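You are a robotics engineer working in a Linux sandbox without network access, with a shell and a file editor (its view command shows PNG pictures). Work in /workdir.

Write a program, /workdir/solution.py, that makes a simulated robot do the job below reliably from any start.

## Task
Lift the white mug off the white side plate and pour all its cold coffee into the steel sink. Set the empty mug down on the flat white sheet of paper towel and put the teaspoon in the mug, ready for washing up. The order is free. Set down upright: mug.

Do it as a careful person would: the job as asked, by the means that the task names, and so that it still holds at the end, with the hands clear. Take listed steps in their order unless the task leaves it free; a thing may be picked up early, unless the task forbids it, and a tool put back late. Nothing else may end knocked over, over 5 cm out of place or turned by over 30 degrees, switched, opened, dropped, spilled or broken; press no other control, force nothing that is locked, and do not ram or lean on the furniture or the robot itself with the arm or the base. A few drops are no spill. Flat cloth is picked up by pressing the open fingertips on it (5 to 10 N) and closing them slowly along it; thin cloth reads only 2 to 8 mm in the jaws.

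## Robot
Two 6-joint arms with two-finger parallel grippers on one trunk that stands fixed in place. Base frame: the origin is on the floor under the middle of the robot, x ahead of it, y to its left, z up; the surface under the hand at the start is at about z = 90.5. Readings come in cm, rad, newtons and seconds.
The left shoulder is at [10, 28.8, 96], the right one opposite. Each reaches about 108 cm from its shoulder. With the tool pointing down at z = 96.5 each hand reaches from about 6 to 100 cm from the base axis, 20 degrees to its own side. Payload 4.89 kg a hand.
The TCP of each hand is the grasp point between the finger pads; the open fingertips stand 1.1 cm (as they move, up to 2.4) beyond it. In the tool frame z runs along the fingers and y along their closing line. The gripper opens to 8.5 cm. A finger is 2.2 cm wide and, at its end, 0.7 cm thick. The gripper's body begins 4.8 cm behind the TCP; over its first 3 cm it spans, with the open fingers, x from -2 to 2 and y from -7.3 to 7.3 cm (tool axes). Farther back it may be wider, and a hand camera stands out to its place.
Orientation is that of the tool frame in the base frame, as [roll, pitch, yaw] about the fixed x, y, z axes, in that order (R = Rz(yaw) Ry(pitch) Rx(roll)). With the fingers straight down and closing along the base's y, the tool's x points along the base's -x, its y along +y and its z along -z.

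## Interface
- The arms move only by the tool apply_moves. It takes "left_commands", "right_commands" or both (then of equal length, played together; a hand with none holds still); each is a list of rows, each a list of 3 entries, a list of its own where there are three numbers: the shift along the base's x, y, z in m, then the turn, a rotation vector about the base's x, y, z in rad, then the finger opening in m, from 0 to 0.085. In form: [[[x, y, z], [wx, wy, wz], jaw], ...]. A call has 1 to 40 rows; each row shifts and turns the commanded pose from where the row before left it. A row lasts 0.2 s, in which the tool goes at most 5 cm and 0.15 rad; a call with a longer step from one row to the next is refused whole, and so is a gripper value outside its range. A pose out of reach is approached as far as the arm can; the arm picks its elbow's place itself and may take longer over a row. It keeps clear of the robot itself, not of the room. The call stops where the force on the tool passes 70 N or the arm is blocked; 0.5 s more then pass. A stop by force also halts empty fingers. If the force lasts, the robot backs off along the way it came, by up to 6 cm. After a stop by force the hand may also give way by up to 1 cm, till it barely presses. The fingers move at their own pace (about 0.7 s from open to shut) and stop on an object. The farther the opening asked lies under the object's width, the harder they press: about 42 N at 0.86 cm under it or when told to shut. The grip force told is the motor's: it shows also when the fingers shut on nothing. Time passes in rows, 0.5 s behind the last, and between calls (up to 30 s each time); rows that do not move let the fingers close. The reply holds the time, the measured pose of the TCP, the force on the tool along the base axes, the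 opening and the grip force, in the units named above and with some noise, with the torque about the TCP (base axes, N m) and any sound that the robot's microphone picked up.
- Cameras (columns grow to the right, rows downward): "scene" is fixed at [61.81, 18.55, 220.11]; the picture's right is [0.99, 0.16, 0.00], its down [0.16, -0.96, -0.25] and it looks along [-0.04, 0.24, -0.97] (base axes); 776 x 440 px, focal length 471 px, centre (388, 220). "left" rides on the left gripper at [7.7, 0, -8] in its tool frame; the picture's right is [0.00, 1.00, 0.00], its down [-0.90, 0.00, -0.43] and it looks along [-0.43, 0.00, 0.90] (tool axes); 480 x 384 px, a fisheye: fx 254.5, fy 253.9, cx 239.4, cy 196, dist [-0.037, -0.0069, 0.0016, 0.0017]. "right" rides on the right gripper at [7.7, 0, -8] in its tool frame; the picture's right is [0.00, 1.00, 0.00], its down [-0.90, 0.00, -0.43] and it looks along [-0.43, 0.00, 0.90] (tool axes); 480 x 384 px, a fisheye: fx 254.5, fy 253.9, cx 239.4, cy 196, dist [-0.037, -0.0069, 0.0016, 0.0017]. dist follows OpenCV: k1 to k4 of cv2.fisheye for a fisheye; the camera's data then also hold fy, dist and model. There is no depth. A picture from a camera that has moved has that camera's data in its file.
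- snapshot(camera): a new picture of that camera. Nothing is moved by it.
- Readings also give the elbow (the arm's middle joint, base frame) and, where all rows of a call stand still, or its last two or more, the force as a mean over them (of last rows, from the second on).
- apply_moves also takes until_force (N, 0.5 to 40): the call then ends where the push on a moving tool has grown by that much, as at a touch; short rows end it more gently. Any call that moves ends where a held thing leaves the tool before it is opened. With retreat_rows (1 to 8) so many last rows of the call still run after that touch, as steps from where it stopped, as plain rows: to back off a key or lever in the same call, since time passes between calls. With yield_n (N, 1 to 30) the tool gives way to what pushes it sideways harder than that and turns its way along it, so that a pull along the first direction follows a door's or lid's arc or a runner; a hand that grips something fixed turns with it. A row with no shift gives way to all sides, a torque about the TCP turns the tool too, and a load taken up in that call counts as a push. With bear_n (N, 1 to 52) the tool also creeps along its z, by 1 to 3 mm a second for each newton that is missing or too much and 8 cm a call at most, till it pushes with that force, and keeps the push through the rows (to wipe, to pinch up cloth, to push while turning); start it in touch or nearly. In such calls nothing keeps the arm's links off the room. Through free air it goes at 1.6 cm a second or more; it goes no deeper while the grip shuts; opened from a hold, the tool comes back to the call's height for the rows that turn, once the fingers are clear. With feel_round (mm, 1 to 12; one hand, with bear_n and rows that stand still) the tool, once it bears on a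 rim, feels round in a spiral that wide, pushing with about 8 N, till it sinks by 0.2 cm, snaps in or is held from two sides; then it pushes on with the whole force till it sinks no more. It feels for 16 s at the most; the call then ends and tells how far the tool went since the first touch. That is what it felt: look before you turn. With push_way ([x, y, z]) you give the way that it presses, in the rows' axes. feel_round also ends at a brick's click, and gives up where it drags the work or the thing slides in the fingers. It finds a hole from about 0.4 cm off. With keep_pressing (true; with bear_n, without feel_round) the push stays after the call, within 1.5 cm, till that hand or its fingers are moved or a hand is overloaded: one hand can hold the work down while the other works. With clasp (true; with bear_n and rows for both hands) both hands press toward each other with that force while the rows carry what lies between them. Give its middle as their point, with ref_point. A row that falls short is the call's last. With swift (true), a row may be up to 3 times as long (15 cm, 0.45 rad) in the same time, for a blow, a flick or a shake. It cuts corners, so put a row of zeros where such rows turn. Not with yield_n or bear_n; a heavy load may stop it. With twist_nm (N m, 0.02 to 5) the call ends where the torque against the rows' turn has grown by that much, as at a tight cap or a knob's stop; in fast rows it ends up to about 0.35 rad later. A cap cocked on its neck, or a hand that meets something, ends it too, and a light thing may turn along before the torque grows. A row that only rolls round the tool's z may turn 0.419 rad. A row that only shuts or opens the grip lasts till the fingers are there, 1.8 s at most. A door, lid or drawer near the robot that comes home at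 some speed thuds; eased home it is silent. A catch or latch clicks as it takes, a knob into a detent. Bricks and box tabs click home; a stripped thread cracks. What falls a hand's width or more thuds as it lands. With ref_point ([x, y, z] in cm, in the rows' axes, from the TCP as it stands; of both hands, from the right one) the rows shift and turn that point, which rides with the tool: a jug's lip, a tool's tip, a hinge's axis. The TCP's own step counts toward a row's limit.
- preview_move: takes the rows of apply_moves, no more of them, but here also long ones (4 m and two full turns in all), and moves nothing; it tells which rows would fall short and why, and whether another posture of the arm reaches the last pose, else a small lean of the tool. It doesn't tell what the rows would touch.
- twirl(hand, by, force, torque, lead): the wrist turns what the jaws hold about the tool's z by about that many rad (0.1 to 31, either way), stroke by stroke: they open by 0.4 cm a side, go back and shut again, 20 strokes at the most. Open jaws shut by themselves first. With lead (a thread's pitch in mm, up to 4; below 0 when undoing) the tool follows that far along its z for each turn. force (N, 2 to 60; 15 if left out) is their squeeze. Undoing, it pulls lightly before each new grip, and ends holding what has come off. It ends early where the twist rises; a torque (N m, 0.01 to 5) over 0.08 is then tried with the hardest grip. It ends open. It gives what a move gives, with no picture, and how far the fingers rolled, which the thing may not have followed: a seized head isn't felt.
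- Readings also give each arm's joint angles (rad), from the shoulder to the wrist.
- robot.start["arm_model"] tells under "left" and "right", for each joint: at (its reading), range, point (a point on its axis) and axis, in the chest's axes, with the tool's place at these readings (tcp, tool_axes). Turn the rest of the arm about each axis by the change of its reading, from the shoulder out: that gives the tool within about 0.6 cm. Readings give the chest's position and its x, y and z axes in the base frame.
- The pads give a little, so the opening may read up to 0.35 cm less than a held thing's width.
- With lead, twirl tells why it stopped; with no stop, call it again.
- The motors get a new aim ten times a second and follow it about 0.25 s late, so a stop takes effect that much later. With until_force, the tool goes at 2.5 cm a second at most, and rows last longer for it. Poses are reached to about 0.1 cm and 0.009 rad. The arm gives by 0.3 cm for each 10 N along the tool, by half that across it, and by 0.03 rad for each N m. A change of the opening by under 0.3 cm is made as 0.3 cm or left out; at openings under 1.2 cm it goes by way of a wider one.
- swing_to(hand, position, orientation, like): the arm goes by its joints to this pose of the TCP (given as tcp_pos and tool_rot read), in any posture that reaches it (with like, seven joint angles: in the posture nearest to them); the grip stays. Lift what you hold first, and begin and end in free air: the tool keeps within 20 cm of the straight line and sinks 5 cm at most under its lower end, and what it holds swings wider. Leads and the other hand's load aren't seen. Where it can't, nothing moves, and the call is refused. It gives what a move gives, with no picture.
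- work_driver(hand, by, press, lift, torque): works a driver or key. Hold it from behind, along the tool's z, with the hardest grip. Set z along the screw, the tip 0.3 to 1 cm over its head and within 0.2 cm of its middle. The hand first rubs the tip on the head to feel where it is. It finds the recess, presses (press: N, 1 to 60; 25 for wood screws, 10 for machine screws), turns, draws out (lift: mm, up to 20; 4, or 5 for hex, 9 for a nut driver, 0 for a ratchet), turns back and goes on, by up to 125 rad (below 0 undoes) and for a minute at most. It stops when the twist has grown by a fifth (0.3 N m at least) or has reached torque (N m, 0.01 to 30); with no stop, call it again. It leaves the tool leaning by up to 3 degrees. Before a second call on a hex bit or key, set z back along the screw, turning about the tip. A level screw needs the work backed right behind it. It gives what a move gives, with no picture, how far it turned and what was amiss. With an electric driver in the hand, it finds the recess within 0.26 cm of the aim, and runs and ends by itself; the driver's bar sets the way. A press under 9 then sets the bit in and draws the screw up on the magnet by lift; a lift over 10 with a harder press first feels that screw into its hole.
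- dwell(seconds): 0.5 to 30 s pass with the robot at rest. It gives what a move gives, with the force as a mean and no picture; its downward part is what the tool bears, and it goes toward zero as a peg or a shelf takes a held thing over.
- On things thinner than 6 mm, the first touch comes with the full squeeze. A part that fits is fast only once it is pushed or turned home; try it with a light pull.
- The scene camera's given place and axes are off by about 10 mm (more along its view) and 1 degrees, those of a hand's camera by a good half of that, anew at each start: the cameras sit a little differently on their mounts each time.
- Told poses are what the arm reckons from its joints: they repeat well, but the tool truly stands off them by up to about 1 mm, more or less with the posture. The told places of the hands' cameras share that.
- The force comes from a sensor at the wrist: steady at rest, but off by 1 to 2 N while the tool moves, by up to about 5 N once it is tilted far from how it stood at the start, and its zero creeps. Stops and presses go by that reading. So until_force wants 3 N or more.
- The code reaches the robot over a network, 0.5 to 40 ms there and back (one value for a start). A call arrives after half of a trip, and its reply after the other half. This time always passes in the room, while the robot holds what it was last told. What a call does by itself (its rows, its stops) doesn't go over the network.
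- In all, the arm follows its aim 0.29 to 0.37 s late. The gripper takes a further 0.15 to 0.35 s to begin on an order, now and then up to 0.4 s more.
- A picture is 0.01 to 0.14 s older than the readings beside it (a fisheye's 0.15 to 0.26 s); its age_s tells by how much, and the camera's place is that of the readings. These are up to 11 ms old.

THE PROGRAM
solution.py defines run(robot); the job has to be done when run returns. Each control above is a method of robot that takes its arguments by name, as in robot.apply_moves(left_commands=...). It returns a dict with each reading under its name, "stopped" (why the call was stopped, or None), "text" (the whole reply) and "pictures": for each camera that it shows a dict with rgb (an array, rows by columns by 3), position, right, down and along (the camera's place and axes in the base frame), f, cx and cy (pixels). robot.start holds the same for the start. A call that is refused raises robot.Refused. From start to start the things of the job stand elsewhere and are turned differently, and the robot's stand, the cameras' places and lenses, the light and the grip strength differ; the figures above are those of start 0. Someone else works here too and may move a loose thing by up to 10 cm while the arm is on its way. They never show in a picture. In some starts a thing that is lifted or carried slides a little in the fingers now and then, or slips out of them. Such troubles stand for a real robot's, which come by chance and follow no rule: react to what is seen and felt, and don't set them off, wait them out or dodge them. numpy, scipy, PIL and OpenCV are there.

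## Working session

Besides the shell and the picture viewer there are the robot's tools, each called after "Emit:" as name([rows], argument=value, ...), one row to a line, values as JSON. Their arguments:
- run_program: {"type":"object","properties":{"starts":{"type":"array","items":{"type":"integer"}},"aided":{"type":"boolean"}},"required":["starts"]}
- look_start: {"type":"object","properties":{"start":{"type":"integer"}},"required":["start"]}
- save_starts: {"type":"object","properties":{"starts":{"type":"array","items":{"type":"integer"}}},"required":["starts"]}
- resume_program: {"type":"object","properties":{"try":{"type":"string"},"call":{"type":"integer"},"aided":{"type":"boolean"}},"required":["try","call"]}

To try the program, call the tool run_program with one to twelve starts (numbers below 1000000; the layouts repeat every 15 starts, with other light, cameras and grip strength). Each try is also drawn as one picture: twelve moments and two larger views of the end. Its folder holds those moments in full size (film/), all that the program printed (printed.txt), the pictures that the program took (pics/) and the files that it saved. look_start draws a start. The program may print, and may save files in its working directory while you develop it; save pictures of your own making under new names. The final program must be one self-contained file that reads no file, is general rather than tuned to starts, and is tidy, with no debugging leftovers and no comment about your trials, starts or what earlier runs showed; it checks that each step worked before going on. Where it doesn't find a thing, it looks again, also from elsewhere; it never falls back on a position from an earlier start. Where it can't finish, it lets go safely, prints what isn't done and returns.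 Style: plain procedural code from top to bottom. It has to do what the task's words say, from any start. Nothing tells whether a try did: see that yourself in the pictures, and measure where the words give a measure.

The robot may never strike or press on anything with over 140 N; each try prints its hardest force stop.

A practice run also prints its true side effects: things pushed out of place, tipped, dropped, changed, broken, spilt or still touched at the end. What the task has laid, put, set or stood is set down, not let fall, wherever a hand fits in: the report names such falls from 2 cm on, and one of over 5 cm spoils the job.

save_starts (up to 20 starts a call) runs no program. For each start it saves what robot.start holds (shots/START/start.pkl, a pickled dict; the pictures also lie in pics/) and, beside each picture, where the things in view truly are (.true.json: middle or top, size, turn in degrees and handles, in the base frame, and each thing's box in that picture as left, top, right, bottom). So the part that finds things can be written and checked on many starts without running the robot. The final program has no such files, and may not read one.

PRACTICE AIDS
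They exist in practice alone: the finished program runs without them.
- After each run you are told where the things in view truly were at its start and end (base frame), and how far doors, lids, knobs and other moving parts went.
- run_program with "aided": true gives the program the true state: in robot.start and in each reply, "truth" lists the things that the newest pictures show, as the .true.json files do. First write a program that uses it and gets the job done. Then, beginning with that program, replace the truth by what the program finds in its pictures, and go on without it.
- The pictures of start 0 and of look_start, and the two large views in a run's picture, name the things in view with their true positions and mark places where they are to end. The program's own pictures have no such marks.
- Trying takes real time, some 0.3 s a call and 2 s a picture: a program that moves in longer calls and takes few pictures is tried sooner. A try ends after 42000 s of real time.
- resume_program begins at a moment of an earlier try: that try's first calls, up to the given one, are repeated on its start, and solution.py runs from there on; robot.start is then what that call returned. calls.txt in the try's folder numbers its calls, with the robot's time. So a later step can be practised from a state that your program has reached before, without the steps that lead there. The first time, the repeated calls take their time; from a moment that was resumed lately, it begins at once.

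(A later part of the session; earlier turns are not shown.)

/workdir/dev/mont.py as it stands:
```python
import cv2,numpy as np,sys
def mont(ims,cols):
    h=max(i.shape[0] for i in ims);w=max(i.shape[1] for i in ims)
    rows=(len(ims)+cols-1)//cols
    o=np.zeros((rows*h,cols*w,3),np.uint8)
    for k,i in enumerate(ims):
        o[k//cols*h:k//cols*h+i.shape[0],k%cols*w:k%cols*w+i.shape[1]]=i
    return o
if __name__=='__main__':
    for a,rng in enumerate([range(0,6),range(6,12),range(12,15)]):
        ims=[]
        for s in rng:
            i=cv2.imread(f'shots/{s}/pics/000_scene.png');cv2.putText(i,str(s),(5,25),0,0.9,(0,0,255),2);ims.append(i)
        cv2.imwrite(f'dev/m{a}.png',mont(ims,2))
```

```bash
cd /workdir; cat dev/aided.py; cat dev/kin.py dev/cam.py dev/vm.py dev/geo.py
```

```text
import json,pickle
import numpy as np, cv2
from scipy.spatial.transform import Rotation as Rot
UP=np.array([0,0,1.])
U=np.array([1,-1,0])/2**.5;V=np.array([1,1,0])/2**.5
S={}
def flat(h): return np.array([np.cos(np.radians(h)),np.sin(np.radians(h)),0])
def tool(head,pitch):
    p=np.radians(pitch);f=flat(head)
    z=f*np.cos(p)-UP*np.sin(p);x=f*np.sin(p)+UP*np.cos(p);return np.c_[x,np.cross(z,x),z]
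def pose():
    r=S['r'];return np.array(r['left_tcp_pos'],float),Rot.from_euler('xyz',r['left_tool_rot']).as_matrix()
def angles():
    R=pose()[1];f=np.cross(UP,R[:,1])
    h=np.degrees(np.arctan2(f[1],f[0]));h+=360*round((S['h']-h)/360)
    return h,np.degrees(np.arctan2(-R[2,2],R[2,0]))%360
def learn(r):
    for t in r.get('truth',[]) or []:
        n=t['name']
        if n=='mug' and abs(t['yaw']+45)<1.5 and np.array(t['centre'])@V>95: continue
        o=S['truth'].get(n)
        if o and n in('paper towel','teaspoon','side plate','mug') and S['held']!=n and np.linalg.norm(np.subtract(o['centre'],t['centre']))>.45: print('   MOVED',n,o['centre'],o.get('yaw'),'->',t['centre'],t.get('yaw'))
        S['truth'][n]=t
def note(r,tag=''):
    S['r']=r;learn(r)
    extra=[l[:100] for l in r['text'].split('\n') if not l.startswith(('left_','right_','time_s','chest','stopped','left joints allow'))]
    if tag or r['stopped'] or extra: S['log'].append(' '.join(map(str,[tag,r['time_s'],r['left_tcp_pos'],'F',r['left_contact_force'],'w',r['left_gripper_width'],r['left_grasp_force'],np.degrees(r['left_joint angles'])[[0,1,3,4,5,6]].round().astype(int).tolist(),(r['stopped'] or '')[:70],*extra])))
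    if (r['stopped'] and 'as much as was asked' not in r['stopped']) or extra: print(S['log'][-1])
    return r
def follow(robot,poses,tag='',**kw):
    p,R=pose();rows=[]
    for P,h,t in poses:
        Q=tool(h,t);rows.append([((P-p)/100).tolist(),Rot.from_matrix(Q@R.T).as_rotvec().tolist(),S['jaw']/100]);p,R=P,Q
    for i in range(0,len(rows),40):
        r=note(robot.apply_moves(left_commands=rows[i:i+40],**kw),tag);S['h']=poses[min(i+39,len(rows)-1)][1]
        if r['stopped'] and 'left the tool' in r['stopped']:
            note(robot.dwell(seconds=1));snap(robot,'lost');snap(robot,'losts','scene');print('LOST',tag,S['truth'][S['held']]);raise KeyError
        if r['stopped']: break
    return r
def move(robot,P,h=None,t=None,jaw=None,v=18,w=33,tag='',**kw):
    p,_=pose();h0,t0=angles();h=h0 if h is None else h;t=t0 if t is None else t
    if jaw is not None: S['jaw']=jaw
    P=np.array(P,float)
    n=max(2,int(np.ceil(1.5*max(np.linalg.norm(P-p)/v,np.hypot(h-h0,t-t0)/w)/.2)))
    s=np.arange(1,n+1)/n;s=s*s*(3-2*s)
    return follow(robot,[(p+(P-p)*k,h0+(h-h0)*k,t0+(t-t0)*k) for k in s],tag,**kw)
def grip(robot,jaw,tag='grip'):
    S['jaw']=jaw
    return note(robot.apply_moves(left_commands=[[[0,0,0],[0,0,0],jaw/100]]*3),tag)
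def snap(robot,tag,c='left'):
    note(robot.apply_moves(left_commands=[[[0,0,0],[0,0,0],S['jaw']/100]]))
    r=robot.snapshot(camera=c);learn(r)
    p=dict(r['pictures'][c]);p.update(tag=tag,tcp=pose(),truth=dict(S['truth']),width=S['r']['left_gripper_width'],time=S['r']['time_s']);S['pics'].append(p)
    if S['held']:
        t=S['truth'][S['held']];P,R=pose();S['log'].append(f"   inhand {tag} {(R.T@(t['centre']-P)).round(1)} tilt {t['tilt']} yaw-h {(t['yaw']-angles()[0])%360:.0f} w {S['r']['left_gripper_width']}")
def look(robot,target,dist,h,t,tag):
    R=tool(h,t);move(robot,target-R@(np.array([7.7,0,-8])+dist*np.array([-.43,0,.903])),h,t);snap(robot,tag)
def mug():
    m=S['truth']['mug'];c=np.array(m['centre'])-1.9*flat(m['yaw']);c[2]=m['foot_top_z'][1];return c,m['yaw']
def run(robot):
    S.update(truth={},jaw=8.5,h=180,held=None,pics=[],log=[]);note(robot.start,'start')
    try: job(robot)
    except KeyError: pass
    finally:
        pickle.dump(S['pics'],open('views.pkl','wb'));open('log.txt','w').write('\n'.join(S['log']))
def job(robot):
    T=S['truth']
    for c in ('scene','left'): S['pics'].append(dict(robot.start['pictures'][c],tag='start_'+c,tcp=pose(),truth=dict(T)))
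    tw=np.array(T['paper towel']['centre']);sk=np.array(T['kitchen sink']['centre'])-V*5.5;sk[2]=90.5
    look(robot,tw,33,200,100,'tw0')
    look(robot,tw-V*5,33,135,70,'tw1')
    look(robot,sk+U*6-V*4,44,90,64,'sink')
    look(robot,tw-V*5,34,45,62,'tw2')
    def spoon():
        t=T['teaspoon'];c=np.array(t['centre']);c[2]=90.5;return c,t['yaw']
    c,y=spoon();look(robot,c+flat(135)*2,28,135,68,'sp0');c,y=spoon()
    if (tw-c)@flat(y)<-6 and abs((tw-c)@flat(y+90))<8:
        h=y%360;g=c-flat(y)*1+UP*2.36
        move(robot,g+UP*12,h,90,jaw=3);snap(robot,'rl1');move(robot,g+UP*3.5,v=8);snap(robot,'rl2')
        move(robot,g+UP*.8,v=5);move(robot,g-UP*.6,v=1,until_force=4,tag='touch');z=pose()[0][2]
        move(robot,pose()[0]+UP*.15,tag='off');grip(robot,0);S['held']='teaspoon';snap(robot,'rl3')
        move(robot,pose()[0]+UP*3,v=5,tag='lift');snap(robot,'rl4')
        t=tw-V*16-U*4;t[2]=z+3;move(robot,t,330 if h>200 else 135,90);snap(robot,'rl5')
        move(robot,t-UP*2.2,v=4);move(robot,t-UP*3.5,v=1,until_force=3,tag='lay');grip(robot,3);S['held']=None
        move(robot,t+UP*10,v=8,jaw=3);grip(robot,8.5);snap(robot,'rl6')
    m,y=mug();look(robot,m,24,45,62,'mug0')
    for _ in range(3):
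        m,y=mug();h=(y+180)%360;look(robot,m,18,h,58,'mug1')
        if np.linalg.norm(mug()[0]-m)<.3: break
    for _ in range(3):
        m,y=mug();h=(y+180)%360;g=m-UP*2.7-tool(h,45)[:,2]*.25
        move(robot,g-flat(h)*6+UP*6,h,45);move(robot,g-flat(h)*5,h,45);snap(robot,'mug2')
        if np.linalg.norm(mug()[0]-m)<.3: break
    move(robot,g,v=4,until_force=8,tag='in');snap(robot,'mug3')
    grip(robot,0);S['held']='mug';snap(robot,'held0')
    move(robot,g+UP*2.8,v=4,tag='lift');snap(robot,'held1')
    tw=np.array(T['paper towel']['centre'])
    move(robot,tw+UP*11.4,95,v=10,w=20,tag='carry');snap(robot,'held2')
    lip=sk+U*7-V*2.5;H=147;loc=tool(0,45).T@np.array([4.08,0,2.52])
    def at(t): return lip+UP*(13.9-11.9*min(1,t/70))-tool(H,45+t)@loc,H,45+t
    move(robot,*at(0),v=10,w=20,tag='sink');snap(robot,'held3')
    follow(robot,[at(t) for t in np.linspace(0,75,36)[1:]],'tilt');snap(robot,'tilt75')
    follow(robot,[at(t) for t in np.linspace(75,120,31)[1:]],'tilt');note(robot.dwell(seconds=2),'dw');snap(robot,'tilt120')
    follow(robot,[at(t) for t in np.linspace(120,70,12)[1:]],'back');snap(robot,'back70')
    follow(robot,[at(t) for t in np.linspace(70,0,15)[1:]],'back');snap(robot,'back0')
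    tw=np.array(T['paper towel']['centre'])
    move(robot,tw+UP*12-V*11,60,45,v=12,w=25,tag='tw');snap(robot,'tw3')
    tw=np.array(T['paper towel']['centre'])
    move(robot,tw+UP*10.5+V*1.5,110,45,v=12,w=25,tag='tw');snap(robot,'tw4')
    move(robot,tw+UP*7+V*1.5,v=1.5,until_force=4,tag='down');grip(robot,8.5);S['held']=None;snap(robot,'down')
    move(robot,pose()[0]-flat(110)*5+UP*2,v=5);move(robot,pose()[0]+UP*5)
    look(robot,mug()[0],19,110,64,'set0')
    c,y=spoon();look(robot,c+flat(135)*2,28,135,68,'sp0b')
    c,y=spoon();h=float(np.clip(y%360,18,350));tilt=60
    for _ in range(3):
        c,y=spoon();h=y%360
        if h<21 or h>358: h=21 if h<21 else 358
        R=tool(h,tilt);g=c-flat(y)*2.6-R@[-1.1,0,2.36]
        move(robot,np.r_[g[:2],107],h,tilt,jaw=3,tag='over');snap(robot,'sp1')
        move(robot,g+UP*3.5,h,tilt,v=8,until_force=10,tag='near');snap(robot,'sp2')
        if np.linalg.norm(spoon()[0]-c)>.3: continue
        move(robot,g+UP*.8,v=5);move(robot,g-UP*.6,v=1,until_force=4,tag='touch');snap(robot,'sp3')
        move(robot,pose()[0]+UP*.15,tag='off');grip(robot,0);S['held']='teaspoon';snap(robot,'sp4')
        r=move(robot,pose()[0]+UP*3,v=5,tag='lift');snap(robot,'sp5')
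        if r['left_gripper_width']>.2: break
        S['held']=None;print('missed')
    loc=R.T@(flat(h)*9.6+UP*.9)+[-1.1,0,2.36]
    move(robot,np.r_[pose()[0][:2],108],v=10)
    m,_=mug();P=tilt+70;H=180
    move(robot,m+UP*2.5-tool(H,P)@loc,H,P,tag='above');snap(robot,'ins0');snap(robot,'ins0s','scene')
    m,_=mug()
    move(robot,m-UP*2-tool(H,P)@loc,v=4,until_force=4,tag='ins');snap(robot,'ins1')
    move(robot,m-UP*8+flat(H)*1.3-tool(H,P)@loc,v=4,until_force=4,tag='ins')
    move(robot,m-UP*10.5+flat(H)*1.5-tool(H,P)@loc,v=1.2,until_force=3,tag='ins');snap(robot,'ins2')
    print('tip at',(pose()[0]+pose()[1]@loc-m).round(2))
    grip(robot,2);S['held']=None;snap(robot,'ins3')
    move(robot,pose()[0]-pose()[1][:,2]*7,v=5)
    move(robot,pose()[0]+UP*5,jaw=8.5)
    look(robot,mug()[0],19,110,64,'end0');look(robot,mug()[0],19,110,90,'end1');snap(robot,'ends','scene');print('spoon-mug',(T['teaspoon']['centre']-mug()[0]).round(1),'mug-towel',(mug()[0]-T['paper towel']['centre']).round(1))
import numpy as np,pickle
from scipy.spatial.transform import Rotation as Rot
from geo import *
d0,_=load(0);M=d0['arm_model']['left']
AT=np.array(M['at']);PT=np.array(M['point'])+[0,0,96];AX=np.array(M['axis']);RG=np.array(M['range'])
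TCP=np.array(M['tcp'])+[0,0,96];TR=np.array(M['tool_axes']).T
def fk(q):
    R=np.eye(3);t=np.zeros(3);pts=[];axs=[]
    for i in range(7):
        p=R@PT[i]+t;a=R@AX[i];pts.append(p);axs.append(a)
        Q=Rot.from_rotvec(a*(q[i]-AT[i])).as_matrix();R=Q@R;t=Q@(t-p)+p
    return R@TCP+t,R@TR,np.array(pts),np.array(axs)
def ik(p,R,q,n=30):
    q=q.copy()
    for _ in range(n):
        P,Q,pts,axs=fk(q)
        e=np.r_[p-P,30*Rot.from_matrix(R@Q.T).as_rotvec()]
        if np.linalg.norm(e)<.01:break
        J=np.vstack([np.cross(axs,P-pts).T,30*axs.T])
        dq=J.T@np.linalg.solve(J@J.T+.5*np.eye(6),e);q+=dq/max(1,abs(dq).max()/.3)
    return q,np.linalg.norm(e)
def tool(head,pitch):
    "fingers point along heading, pitched down, camera on top"
    h,p=np.radians([head,pitch]);f=np.array([np.cos(h),np.sin(h),0]);up=np.array([0,0,1.])
    z=f*np.cos(p)-up*np.sin(p);x=f*np.sin(p)+up*np.cos(p);return np.c_[x,np.cross(z,x),z]
def path(q,p,R,n=25):
    P,Q,_,_=fk(q);w=Rot.from_matrix(R@Q.T).as_rotvec();out=[]
    for s in np.linspace(0,1,n)[1:]:
        q,e=ik(P+(p-P)*s,Rot.from_rotvec(w*s).as_matrix()@Q,q);out.append((q,e))
    return q,max(o[1] for o in out)
def show(n,q,e):
    P,Q,pts,_=fk(q);print(n,'err %.2f'%e,np.degrees(q[[0,1,3,4,5,6]]).round(),'LIM' if ((q<RG[:,0]-1e-6)|(q>RG[:,1]+1e-6)).any() else '','w1',uv(pts[4]).round(),'w2',uv(pts[5]).round(),'fl',uv(pts[6]).round(),'cam',uv(P+Q@[7.7,0,-8]).round())
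def xy(u,v,z): return U*u+V*v+[0,0,z]
if __name__=='__main__':
    q=AT.copy()
    q,e=path(q,np.array([55,30,118.]),tool(110,90));show('a',q,e)
    q,e=path(q,np.array([80,14,112.]),tool(45,65));show('look',q,e)
    for sh in (-5,0,5):
      for h in (0,20,45,70,100):
        qq,e=path(q,np.array([87,20.5,99.6])+U*sh,tool(h,45));show(f'grasp {sh} {h}',qq,e)
    q,e=path(q,np.array([87,20.5,106]),tool(45,45))
    for h in (135,155,175):
        qq,e=path(q,xy(-14,80,108),tool(h,45));show(f'sink {h}',qq,e)
        for t in (30,60,90,105,120):
            qq,e=path(qq,xy(-14,80,100),tool(h,45+t));show(f'   tilt {t}',qq,e)
import json,glob,cv2,numpy as np
def loadpic(f):
    p=json.load(open(f[:-4]+'.json'))
    for k in ('position','right','down','along'): p[k]=np.array(p[k],float)
    p['rgb']=cv2.imread(f)[:,:,::-1].copy();return p
def project(p,P):
    d=np.asarray(P)-p['position'];x,y,z=d@p['right'],d@p['down'],d@p['along']
    if 'dist' in p:
        r=np.maximum(np.hypot(x,y),1e-9);t=np.arctan2(r,z);k=p['dist'];s=t*(1+k[0]*t**2+k[1]*t**4+k[2]*t**6+k[3]*t**8)/r
    else: s=1/z
    return np.stack([p['cx']+p['f']*x*s,p['cy']+p.get('fy',p['f'])*y*s],-1)
def plane(p,o,a,b,ra,rb,step):
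    A,B=np.meshgrid(np.arange(*ra,step),np.arange(*rb,step));px=project(p,np.array(o)+A[...,None]*a+B[...,None]*b).astype(np.float32)
    return cv2.remap(p['rgb'],px[...,0],px[...,1],cv2.INTER_CUBIC)
import sys,glob,cv2,pickle,numpy as np
from mont import mont
def views(run): return pickle.load(open((glob.glob(f'/workdir/runs/{run}/views.pkl') or glob.glob(f'/workdir/runs/{run}*/views.pkl'))[0],'rb'))
if __name__=='__main__':
    # vm.py runs(comma) cols scale tags...
    cols=int(sys.argv[2]);sc=float(sys.argv[3]);ims=[]
    for run in sys.argv[1].split(','):
        for p in views(run):
            if p['tag'] in sys.argv[4:]:
                i=cv2.resize(np.ascontiguousarray(p['rgb'][:,:,::-1]),(int(480*sc),int(384*sc)),interpolation=cv2.INTER_AREA);cv2.putText(i,run+p['tag'],(3,14),0,.5,(0,0,255),1);ims.append(i)
    cv2.imwrite('/workdir/dev/m0.png',mont(ims,cols))
import pickle,json,numpy as np,cv2
U=np.array([1,-1,0])/2**.5;V=np.array([1,1,0])/2**.5
def load(s):
    d=pickle.load(open(f'/workdir/shots/{s}/start.pkl','rb'))
    th={}
    for c in ['left','right','scene']:
        for t in json.load(open(f'/workdir/shots/{s}/pics/000_{c}.true.json'))['things']: th[t['name']]=t
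    return d,th
def ray(p,x,y):
    r=p['right']*(x-p['cx'])/p['f']+p['down']*(y-p['cy'])/p['f']+p['along'];return r/np.linalg.norm(r)
def uv(P): return np.array([P@U,P@V,P[2]])
def shift(th): return np.array(th['kitchen sink']['centre'])-np.array([45.3,82.1,70.8])
def tri(obs):
    A=np.zeros((3,3));b=np.zeros(3)
    for s,x,y in obs:
        d,th=load(s);p=d['pictures']['scene'];r=ray(p,x,y);o=p['position']-shift(th)
        M=np.eye(3)-np.outer(r,r);A+=M;b+=M@o
    return uv(np.linalg.solve(A,b))
if __name__=='__main__':
    # cabinet bottom front edge
    rows=[];rhs=[]
    for s,x,y in [(0,480,165),(0,600,310),(3,574,200),(4,545,200),(5,500,200),(8,286,200),(9,200,140),(10,400,135),(14,275,200),(2,600,152),(13,265,150),(12,600,320),(6,150,65)]:
        d,th=load(s);p=d['pictures']['scene'];r=uv(ray(p,x,y));o=uv(p['position']-shift(th))
        rows.append([r[2],-r[1]]);rhs.append(r[2]*o[1]-r[1]*o[2])
    sol=np.linalg.lstsq(np.array(rows),np.array(rhs),rcond=None)[0];print('cab v,z',sol,np.array(rows)@sol-rhs)
    print('drain',tri([(0,357,149),(1,579,193),(2,295,151),(3,473,159),(4,479,183),(5,431,143),(7,483,175),(8,343,314),(9,262,282),(10,266,236),(12,549,229),(13,359,360),(14,333,313)]))
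    print('spout',tri([(0,343,62),(1,648,113),(2,245,62),(3,518,80),(6,133,192),(9,167,272),(10,176,205),(12,622,174),(14,305,378),(8,314,382)]))
    print('blackmug top',tri([(0,536,277),(1,623,404),(2,536,193),(3,527,348),(6,472,38),(9,448,78),(10,486,147),(11,554,408),(12,518,413)]))
    print('pink top',tri([(0,474,180),(1,651,289),(2,435,126),(6,343,72),(9,338,126),(10,373,147)]))
    d,th=load(0);p=d['pictures']['scene']
    def on(x,y,z=90.5):
        r=ray(p,x,y);return uv(p['position']+r*(z-p['position'][2])/r[2]).round(1)
    for n,xy in dict(front1=(300,240),front2=(425,430),sinkFL=(236,93),sinkFR=(346,252),sinkBR=(478,160),roll=(508,215),plate=(479,353),plateedge=(479,314),box=(566,327)).items(): print(n,on(*xy))
    for n in ['mug','kitchen sink','paper towel']: print(n,uv(np.array(th[n]['centre'])))
    for s in range(15):
        d,th=load(s);t=th['teaspoon'];print(s,(uv(np.array(t['centre']))-uv(np.array(th['paper towel']['centre']))).round(1),t['yaw']+45,shift(th)@U, d['left_tool_rot'])
    print('base',uv(np.array([6,42,96])))
```

Emit:
resume_program(try="008_start1", call=34, aided=true)

```text
start 1: the program ran to its end; ended at 102 s after 41 calls; force stops 0; side effects: none; picture: runs/009_start1/film.png
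truly, at the start (base frame, cm): mug middle [85.7, 19.2, 96.4], turned -135.0 degrees; kitchen sink middle [45.3, 82.1, 70.8], turned -45.0 degrees; paper towel middle [70.7, 38.9, 90.5], its own corners [[68.8, 52.2, 90.5], [57.4, 37.0, 90.5], [72.6, 25.6, 90.5], [84.0, 40.8, 90.5]], 100% lying open; teaspoon middle [63.4, 27.9, 91.2], turned -34.0 degrees; copier copy key middle [41.0, -48.1, 110.2], slid to -0.0 (shut 0.0, open 0.2); copier scan key middle [37.8, -51.3, 110.2], slid to -0.0 (shut 0.0, open 0.2); copier clean key middle [40.2, -47.3, 107.0], slid to -0.0 (shut 0.0, open 0.2); copier stop key middle [37.0, -50.5, 107.0], slid to -0.0 (shut 0.0, open 0.2); copier lid middle [61.5, -56.5, 116.4], turned to -0.0 degrees (shut 0.0, open 43.0); copier ink door middle [30.9, -57.6, 100.9], turned to 0.0 degrees (shut 0.0, open 105.0); copier middle [57.2, -58.6, 101.9], turned -135.0 degrees; ink cartridge middle [35.7, -62.6, 100.3], turned -135.0 degrees; copier paper drawer middle [53.5, -54.9, 93.3], slid to 0.0 (shut 0.0, open 28.0); paper stack middle [56.6, -58.0, 92.9], turned -135.0 degrees
truly, at the end (base frame, cm): mug middle [86.6, 20.2, 96.4], turned -135.0 degrees; kitchen sink middle [45.3, 82.1, 70.8], turned -45.0 degrees; paper towel middle [70.7, 38.9, 90.5], its own corners [[68.8, 52.2, 90.5], [57.4, 37.0, 90.5], [72.6, 25.6, 90.5], [84.0, 40.8, 90.5]], 100% lying open; teaspoon middle [63.4, 27.9, 91.2], turned -34.0 degrees; side plate middle [87.0, 20.5, 91.5], turned -135.0 degrees; copier copy key middle [41.0, -48.1, 110.2], slid to -0.0 (shut 0.0, open 0.2); copier scan key middle [37.8, -51.3, 110.2], slid to -0.0 (shut 0.0, open 0.2); copier clean key middle [40.2, -47.3, 107.0], slid to -0.0 (shut 0.0, open 0.2); copier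 stop key middle [37.0, -50.5, 107.0], slid to -0.0 (shut 0.0, open 0.2); mug middle [98.9, 39.7, 95.8], turned -45.0 degrees; copier lid middle [61.5, -56.5, 116.4], turned to -0.0 degrees (shut 0.0, open 43.0); sweetener box middle [108.9, 31.1, 94.0], turned -105.0 degrees; copier ink door middle [30.9, -57.6, 100.9], turned to 0.0 degrees (shut 0.0, open 105.0); copier middle [57.2, -58.6, 101.9], turned -135.0 degrees; ink cartridge middle [35.7, -62.6, 100.3], turned -135.0 degrees; creamer caddy middle [121.3, 18.0, 95.0], turned -125.0 degrees
truly, parts that move: copier copy key slides from 0 (shut) to 2 (open) mm: -0 at the start, -0 to -0 on the way, -0 at the end; copier scan key slides from 0 (shut) to 2 (open) mm: -0 at the start, -0 to -0 on the way, -0 at the end; copier clean key slides from 0 (shut) to 2 (open) mm: -0 at the start, -0 to -0 on the way, -0 at the end; copier stop key slides from 0 (shut) to 2 (open) mm: -0 at the start, -0 to -0 on the way, -0 at the end; copier lid turns from 0 (shut) to 43 (open) degrees: -0 at the start, -0 to -0 on the way, -0 at the end; copier ink door turns from 0 (shut) to 105 (open) degrees: 0 at the start, 0 to 0 on the way, 0 at the end; copier paper drawer slides from 0 (shut) to 280 (open) mm: 0 at the start, 0 to 0 on the way, 0 at the end; kitchen sink faucet lever turns from 0 (shut) to 28 (open) degrees: -0 at the start, -0 to -0 on the way, -0 at the end
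start 47.2 [87.02, 20.42, 101.94] F [-0.5, 0.0, 0.1] w 7.8 28.4 [16, 44, 64, 133, 128, -128]  taken
start 47.2 [87.02, 20.42, 101.94] F [-0.5, 0.0, 0.1] w 7.8 28.4 [16, 44, 64, 133, 128, -12
grip 48.9 [87.0, 20.44, 101.81] F [-1.0, -0.3, -2.2] w 8.52 0.1 [16, 44, 64, 133, 128, -12
in 51.9 [87.16, 20.72, 99.06] F [-0.9, -0.2, -2.0] w 8.52 0.2 [16, 45, 66, 137, 128, -128]
grip 54.1 [87.16, 20.71, 99.09] F [-1.1, -0.1, -1.7] w 7.72 27.9 [16, 45, 66, 137, 128, -1
   inhand held0 [-3.1 -0.   0.7] tilt 0 yaw-h 180 w 7.72
lift 57.3 [87.11, 20.64, 103.1] F [-0.7, -0.9, -6.4] w 7.72 27.6 [16, 43, 63, 132, 128, -1
   inhand held1 [-3.1 -0.   0.7] tilt 0 yaw-h 180 w 7.72
   inhand held2 [-3.2 -0.1  0.7] tilt 0 yaw-h 180 w 7.72
   inhand held2 [-3.5 -0.   1. ] tilt 1 yaw-h 180 w 7.72
   inhand held2 [-3.9 -0.1  1.7] tilt 4 yaw-h 180 w 7.72
down 74.3 [87.11, 20.73, 100.49] F [-0.6, -0.5, -5.1] w 7.72 27.6 [16, 44, 66, 136, 128, -
grip 76.0 [87.11, 20.74, 100.49] F [-0.9, -0.6, -1.8] w 8.52 0.0 [16, 44, 66, 136, 128, -1
in 77.5 [87.06, 20.66, 99.08] F [-1.1, -0.3, -1.6] w 8.52 0.1 [16, 45, 66, 137, 128, -128]
grip 79.7 [87.06, 20.65, 99.11] F [-0.6, -0.1, 1.0] w 7.72 28.0 [16, 45, 66, 137, 128, -12
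   inhand held0 [-2.4 -0.1  1.4] tilt 0 yaw-h 180 w 7.72
lift 82.8 [87.19, 20.76, 103.06] F [-1.1, -0.2, -6.7] w 7.72 27.9 [16, 43, 64, 133, 128, -
   inhand held1 [-2.5 -0.1  1.4] tilt 0 yaw-h 180 w 7.72
   inhand held2 [-2.5 -0.1  1.5] tilt 0 yaw-h 180 w 7.72
   inhand held2 [-2.5 -0.1  1.4] tilt 0 yaw-h 180 w 7.72
   inhand held2 [-2.6 -0.1  1.4] tilt 0 yaw-h 180 w 7.72
down 100.6 [87.12, 20.68, 99.16] F [-0.6, -0.2, -4.5] w 7.72 27.6 [16, 45, 67, 138, 128, -
grip 102.4 [87.12, 20.69, 99.15] F [-1.2, -0.1, -1.9] w 8.52 0.2 [16, 45, 67, 138, 128, -1
```

```bash
cd /workdir
cp dev/aided.py solution.py; cd dev; python vm.py 008_start7 4 0.8 start_scene start_left tw0 tw1 sink tw2 sp0 mug0 mug1 mug2 mug3 held1
```

```text
(no output)
```

View /workdir/dev/m0.png

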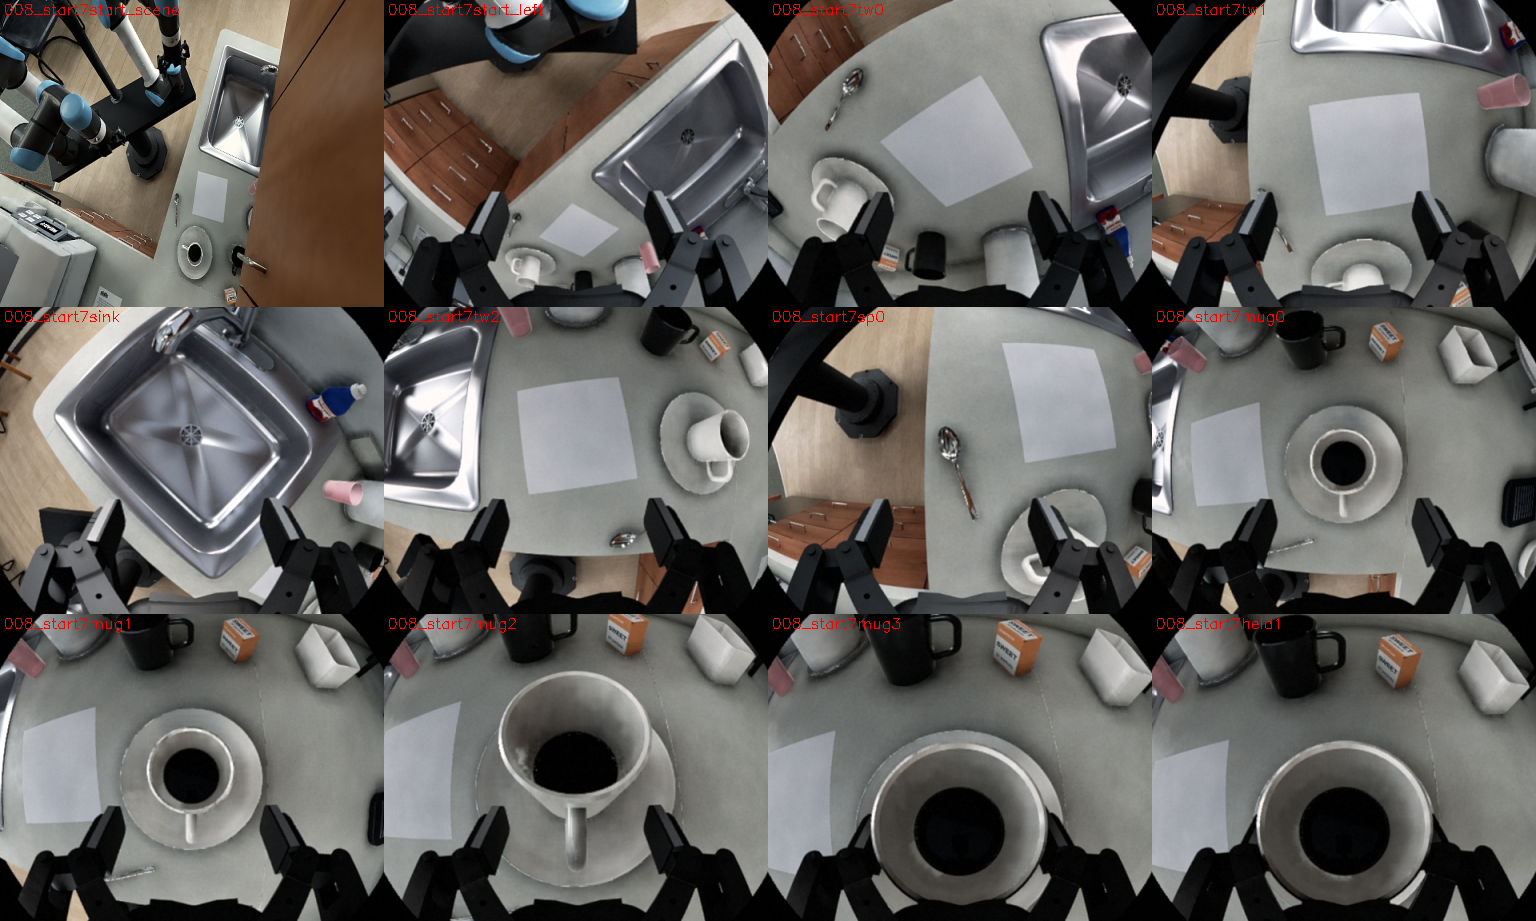

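```bash
cd /workdir/dev; ALL=006_start0,008_start1,007_start2,008_start3,007_start4,008_start5,008_start6,008_start7,007_start8,007_start9,008_start10,008_start11,008_start12,008_start13,008_start14; echo $ALL > all.txt; python vm.py $ALL 5 0.66 tw1
```

```text
(no output)
```

View /workdir/dev/m0.png

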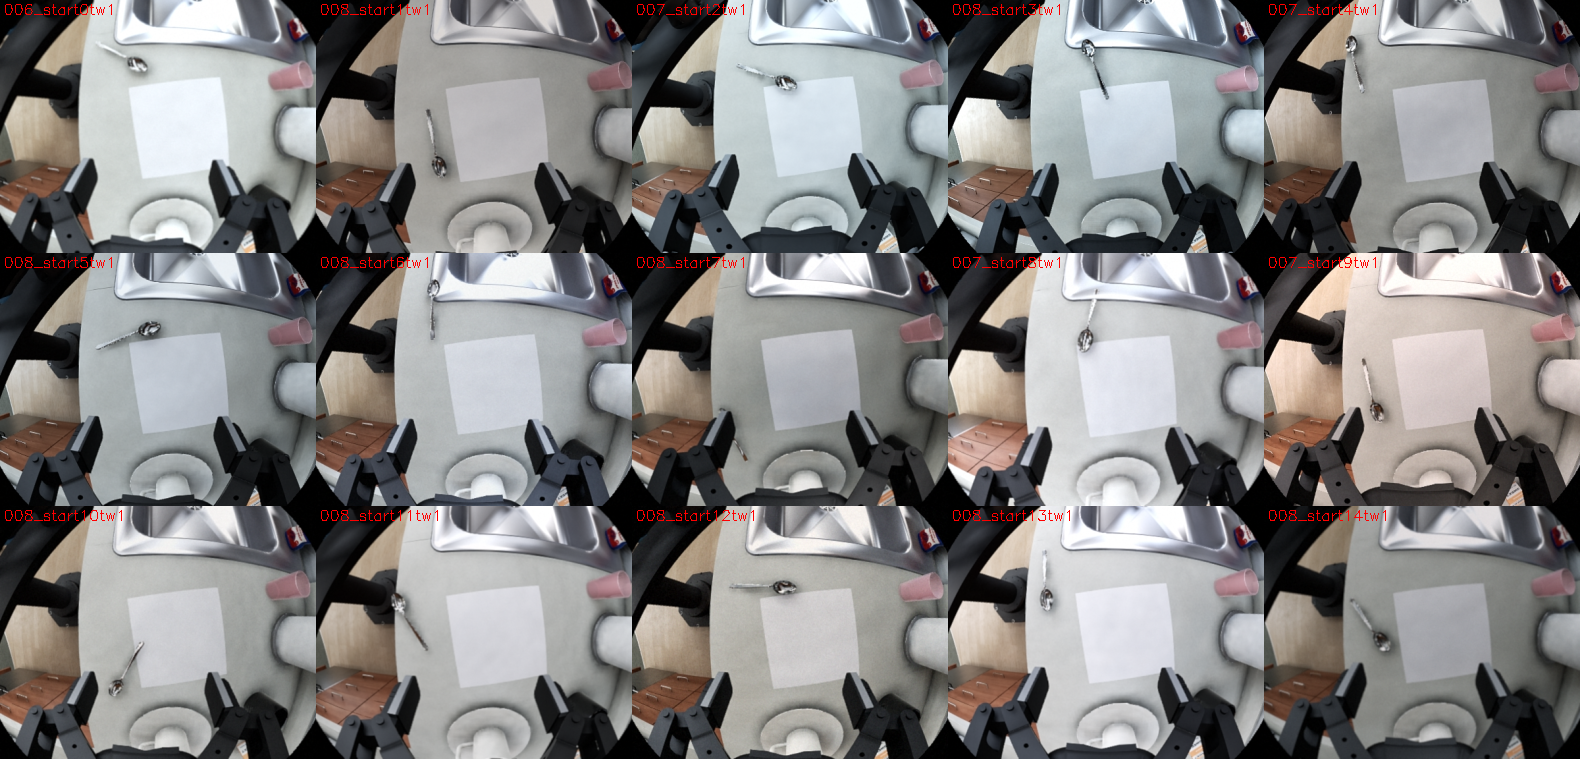

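```bash
cd /workdir/runs; for r in 006_start0 008_start5 007_start9 008_start1 008_start7; do echo == $r; grep -a inhand $r/log.txt | cut -c4-90 | head -24; done; echo; cut -c1-120 008_start10/printed.txt
```

```text
== 006_start0
inhand held0 [-3.6 -0.   1. ] tilt 0 yaw-h 180 w 7.72
inhand held1 [-3.6  0.   1.1] tilt 0 yaw-h 180 w 7.72
inhand held2 [-3.7  0.   1. ] tilt 0 yaw-h 180 w 7.72
inhand held3 [-4.2  0.   1.8] tilt 4 yaw-h 180 w 7.76
inhand tilt75 [-4.4  0.   1.9] tilt 71 yaw-h 180 w 7.76
inhand tilt120 [-4.3 -0.   1.9] tilt 116 yaw-h 360 w 7.76
inhand back70 [-4.2  0.1  2.2] tilt 62 yaw-h 180 w 7.76
inhand back0 [-4.1  0.1  2.2] tilt 8 yaw-h 180 w 7.76
inhand tw3 [-4.1  0.1  2.2] tilt 8 yaw-h 180 w 7.76
inhand tw4 [-4.5 -0.   2.5] tilt 10 yaw-h 180 w 7.76
inhand sp4 [1.6 0.3 2.8] tilt 89 yaw-h 349 w 0.28
inhand sp5 [1.6 0.3 2.8] tilt 88 yaw-h 351 w 0.28
inhand ins0 [1.6 0.3 3. ] tilt 98 yaw-h 333 w 0.28
inhand ins0s [1.6 0.3 3. ] tilt 98 yaw-h 333 w 0.28
inhand ins1 [1.5 0.3 3. ] tilt 98 yaw-h 333 w 0.28
inhand ins2 [1.6 0.3 3.1] tilt 99 yaw-h 329 w 0.28
== 008_start5
inhand held0 [-3.  -0.1  0.7] tilt 0 yaw-h 180 w 7.71
inhand held1 [-3.1 -0.2  0.8] tilt 0 yaw-h 180 w 7.71
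inhand held2 [-3.  -0.   0.8] tilt 0 yaw-h 180 w 7.71
inhand held3 [-3.8  0.   1.6] tilt 2 yaw-h 180 w 7.71
inhand tilt75 [-3.8 -0.1  1.5] tilt 73 yaw-h 180 w 7.71
inhand tilt120 [-3.9 -0.1  1.5] tilt 118 yaw-h 359 w 7.71
inhand back70 [-3.7 -0.   1.5] tilt 68 yaw-h 180 w 7.71
inhand back0 [-3.8  0.   1.7] tilt 2 yaw-h 180 w 7.71
inhand tw3 [-4.2 -0.   2.2] tilt 5 yaw-h 180 w 7.76
inhand tw4 [-4.4  0.   2.7] tilt 8 yaw-h 180 w 7.76
inhand sp4 [ 1.5 -0.1  3.2] tilt 0 yaw-h 359 w 0.77
inhand sp5 [ 1.5 -0.1  3.2] tilt 0 yaw-h 360 w 0.77
inhand ins0 [1.5 0.1 3.1] tilt 70 yaw-h 358 w 0.77
inhand ins0s [1.5 0.1 3.1] tilt 70 yaw-h 358 w 0.77
inhand ins1 [1.5 0.1 3.1] tilt 70 yaw-h 358 w 0.77
inhand ins2 [1.5 0.2 3.1] tilt 70 yaw-h 359 w 0.77
== 007_start9
inhand held0 [-3.7  0.   1. ] tilt 0 yaw-h 180 w 7.71
inhand held1 [-3.7  0.   1. ] tilt 0 yaw-h 180 w 7.71
inhand held2 [-3.9  0.   1.2] tilt 1 yaw-h 180 w 7.71
inhand held3 [-4.1 -0.   1.7] tilt 2 yaw-h 180 w 7.75
inhand tilt75 [-4.2 -0.1  1.6] tilt 73 yaw-h 180 w 7.75
inhand tilt120 [-4.2 -0.1  1.7] tilt 118 yaw-h 360 w 7.75
inhand back70 [-4.1 -0.   1.6] tilt 68 yaw-h 180 w 7.75
inhand back0 [-4.2 -0.   1.7] tilt 2 yaw-h 180 w 7.75
inhand tw3 [-4.3 -0.   1.6] tilt 2 yaw-h 180 w 7.75
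inhand tw4 [-4.2 -0.   1.7] tilt 2 yaw-h 180 w 7.75
inhand sp4 [1.4 0.  3.2] tilt 0 yaw-h 360 w 0.76
inhand sp5 [1.5 0.  3.1] tilt 0 yaw-h 360 w 0.76
inhand ins0 [ 1.2 -0.   3.2] tilt 72 yaw-h 360 w 0.72
inhand ins0s [ 1.2 -0.   3.2] tilt 72 yaw-h 360 w 0.72
inhand ins1 [ 1.2 -0.1  3.1] tilt 72 yaw-h 360 w 0.72
inhand ins2 [ 1.3 -0.1  3.2] tilt 72 yaw-h 360 w 0.72
== 008_start1
inhand held0 [-3.1 -0.1  0.8] tilt 0 yaw-h 180 w 7.72
inhand held1 [-4.9 -0.1  2.9] tilt 0 yaw-h 180 w 7.8
inhand held2 [-4.9  0.   2.9] tilt 1 yaw-h 180 w 7.8
inhand held3 [-4.9 -0.1  3.5] tilt 6 yaw-h 180 w 7.8
inhand tilt75 [-2.2  0.1  6.3] tilt 29 yaw-h 180 w 7.8
inhand tilt120 [5.7 0.2 2.9] tilt 20 yaw-h 180 w 7.8
inhand back70 [2.1 0.  6.6] tilt 17 yaw-h 180 w 7.8
inhand lost [-16.6  -5.4  19.2] tilt 89 yaw-h 232 w 0.0
inhand losts [-16.6  -5.5  19.3] tilt 89 yaw-h 232 w 0.0
== 008_start7
inhand held0 [-3.1  0.   0.7] tilt 0 yaw-h 180 w 7.72
inhand held1 [-3.2  0.   0.7] tilt 0 yaw-h 180 w 7.72
inhand held2 [-3.1 -0.   0.7] tilt 0 yaw-h 180 w 7.72
inhand held3 [-3.1 -0.1  0.7] tilt 0 yaw-h 180 w 7.72
inhand tilt75 [-3.1 -0.   0.8] tilt 75 yaw-h 180 w 7.72
inhand tilt120 [-3.1 -0.   0.7] tilt 120 yaw-h 360 w 7.72
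inhand back70 [-3.1 -0.   0.7] tilt 70 yaw-h 180 w 7.72
inhand back0 [-3.1 -0.   0.7] tilt 0 yaw-h 180 w 7.72
inhand tw3 [-3.1  0.   0.7] tilt 0 yaw-h 180 w 7.72
inhand tw4 [-3.1  0.   0.7] tilt 0 yaw-h 180 w 7.72
inhand sp4 [ 1.5 -0.   3.2] tilt 1 yaw-h 360 w 0.76
inhand sp5 [ 1.6 -0.   3.2] tilt 1 yaw-h 360 w 0.76
inhand ins0 [ 1.6 -0.   3.2] tilt 70 yaw-h 358 w 0.76
inhand ins0s [ 1.6 -0.   3.2] tilt 70 yaw-h 358 w 0.76
inhand ins1 [ 1.6 -0.   3.2] tilt 71 yaw-h 358 w 0.76
inhand ins2 [1.5 0.  3.1] tilt 70 yaw-h 359 w 0.76

   MOVED teaspoon [57.2, 29.9, 91.2] -32.0 -> [49.9, 36.4, 91.2] -34.0
tip at [-1.55 -0.08 -9.87]
spoon-mug [ 1.4 -0.1 -3.5] mug-towel [ 1.   1.3 10.5]
```

```bash
cd /workdir/dev; python vm.py 008_start5,008_start13,007_start8 5 0.66 mug1 held2 back70 tw4 set0
```

```text
(no output)
```

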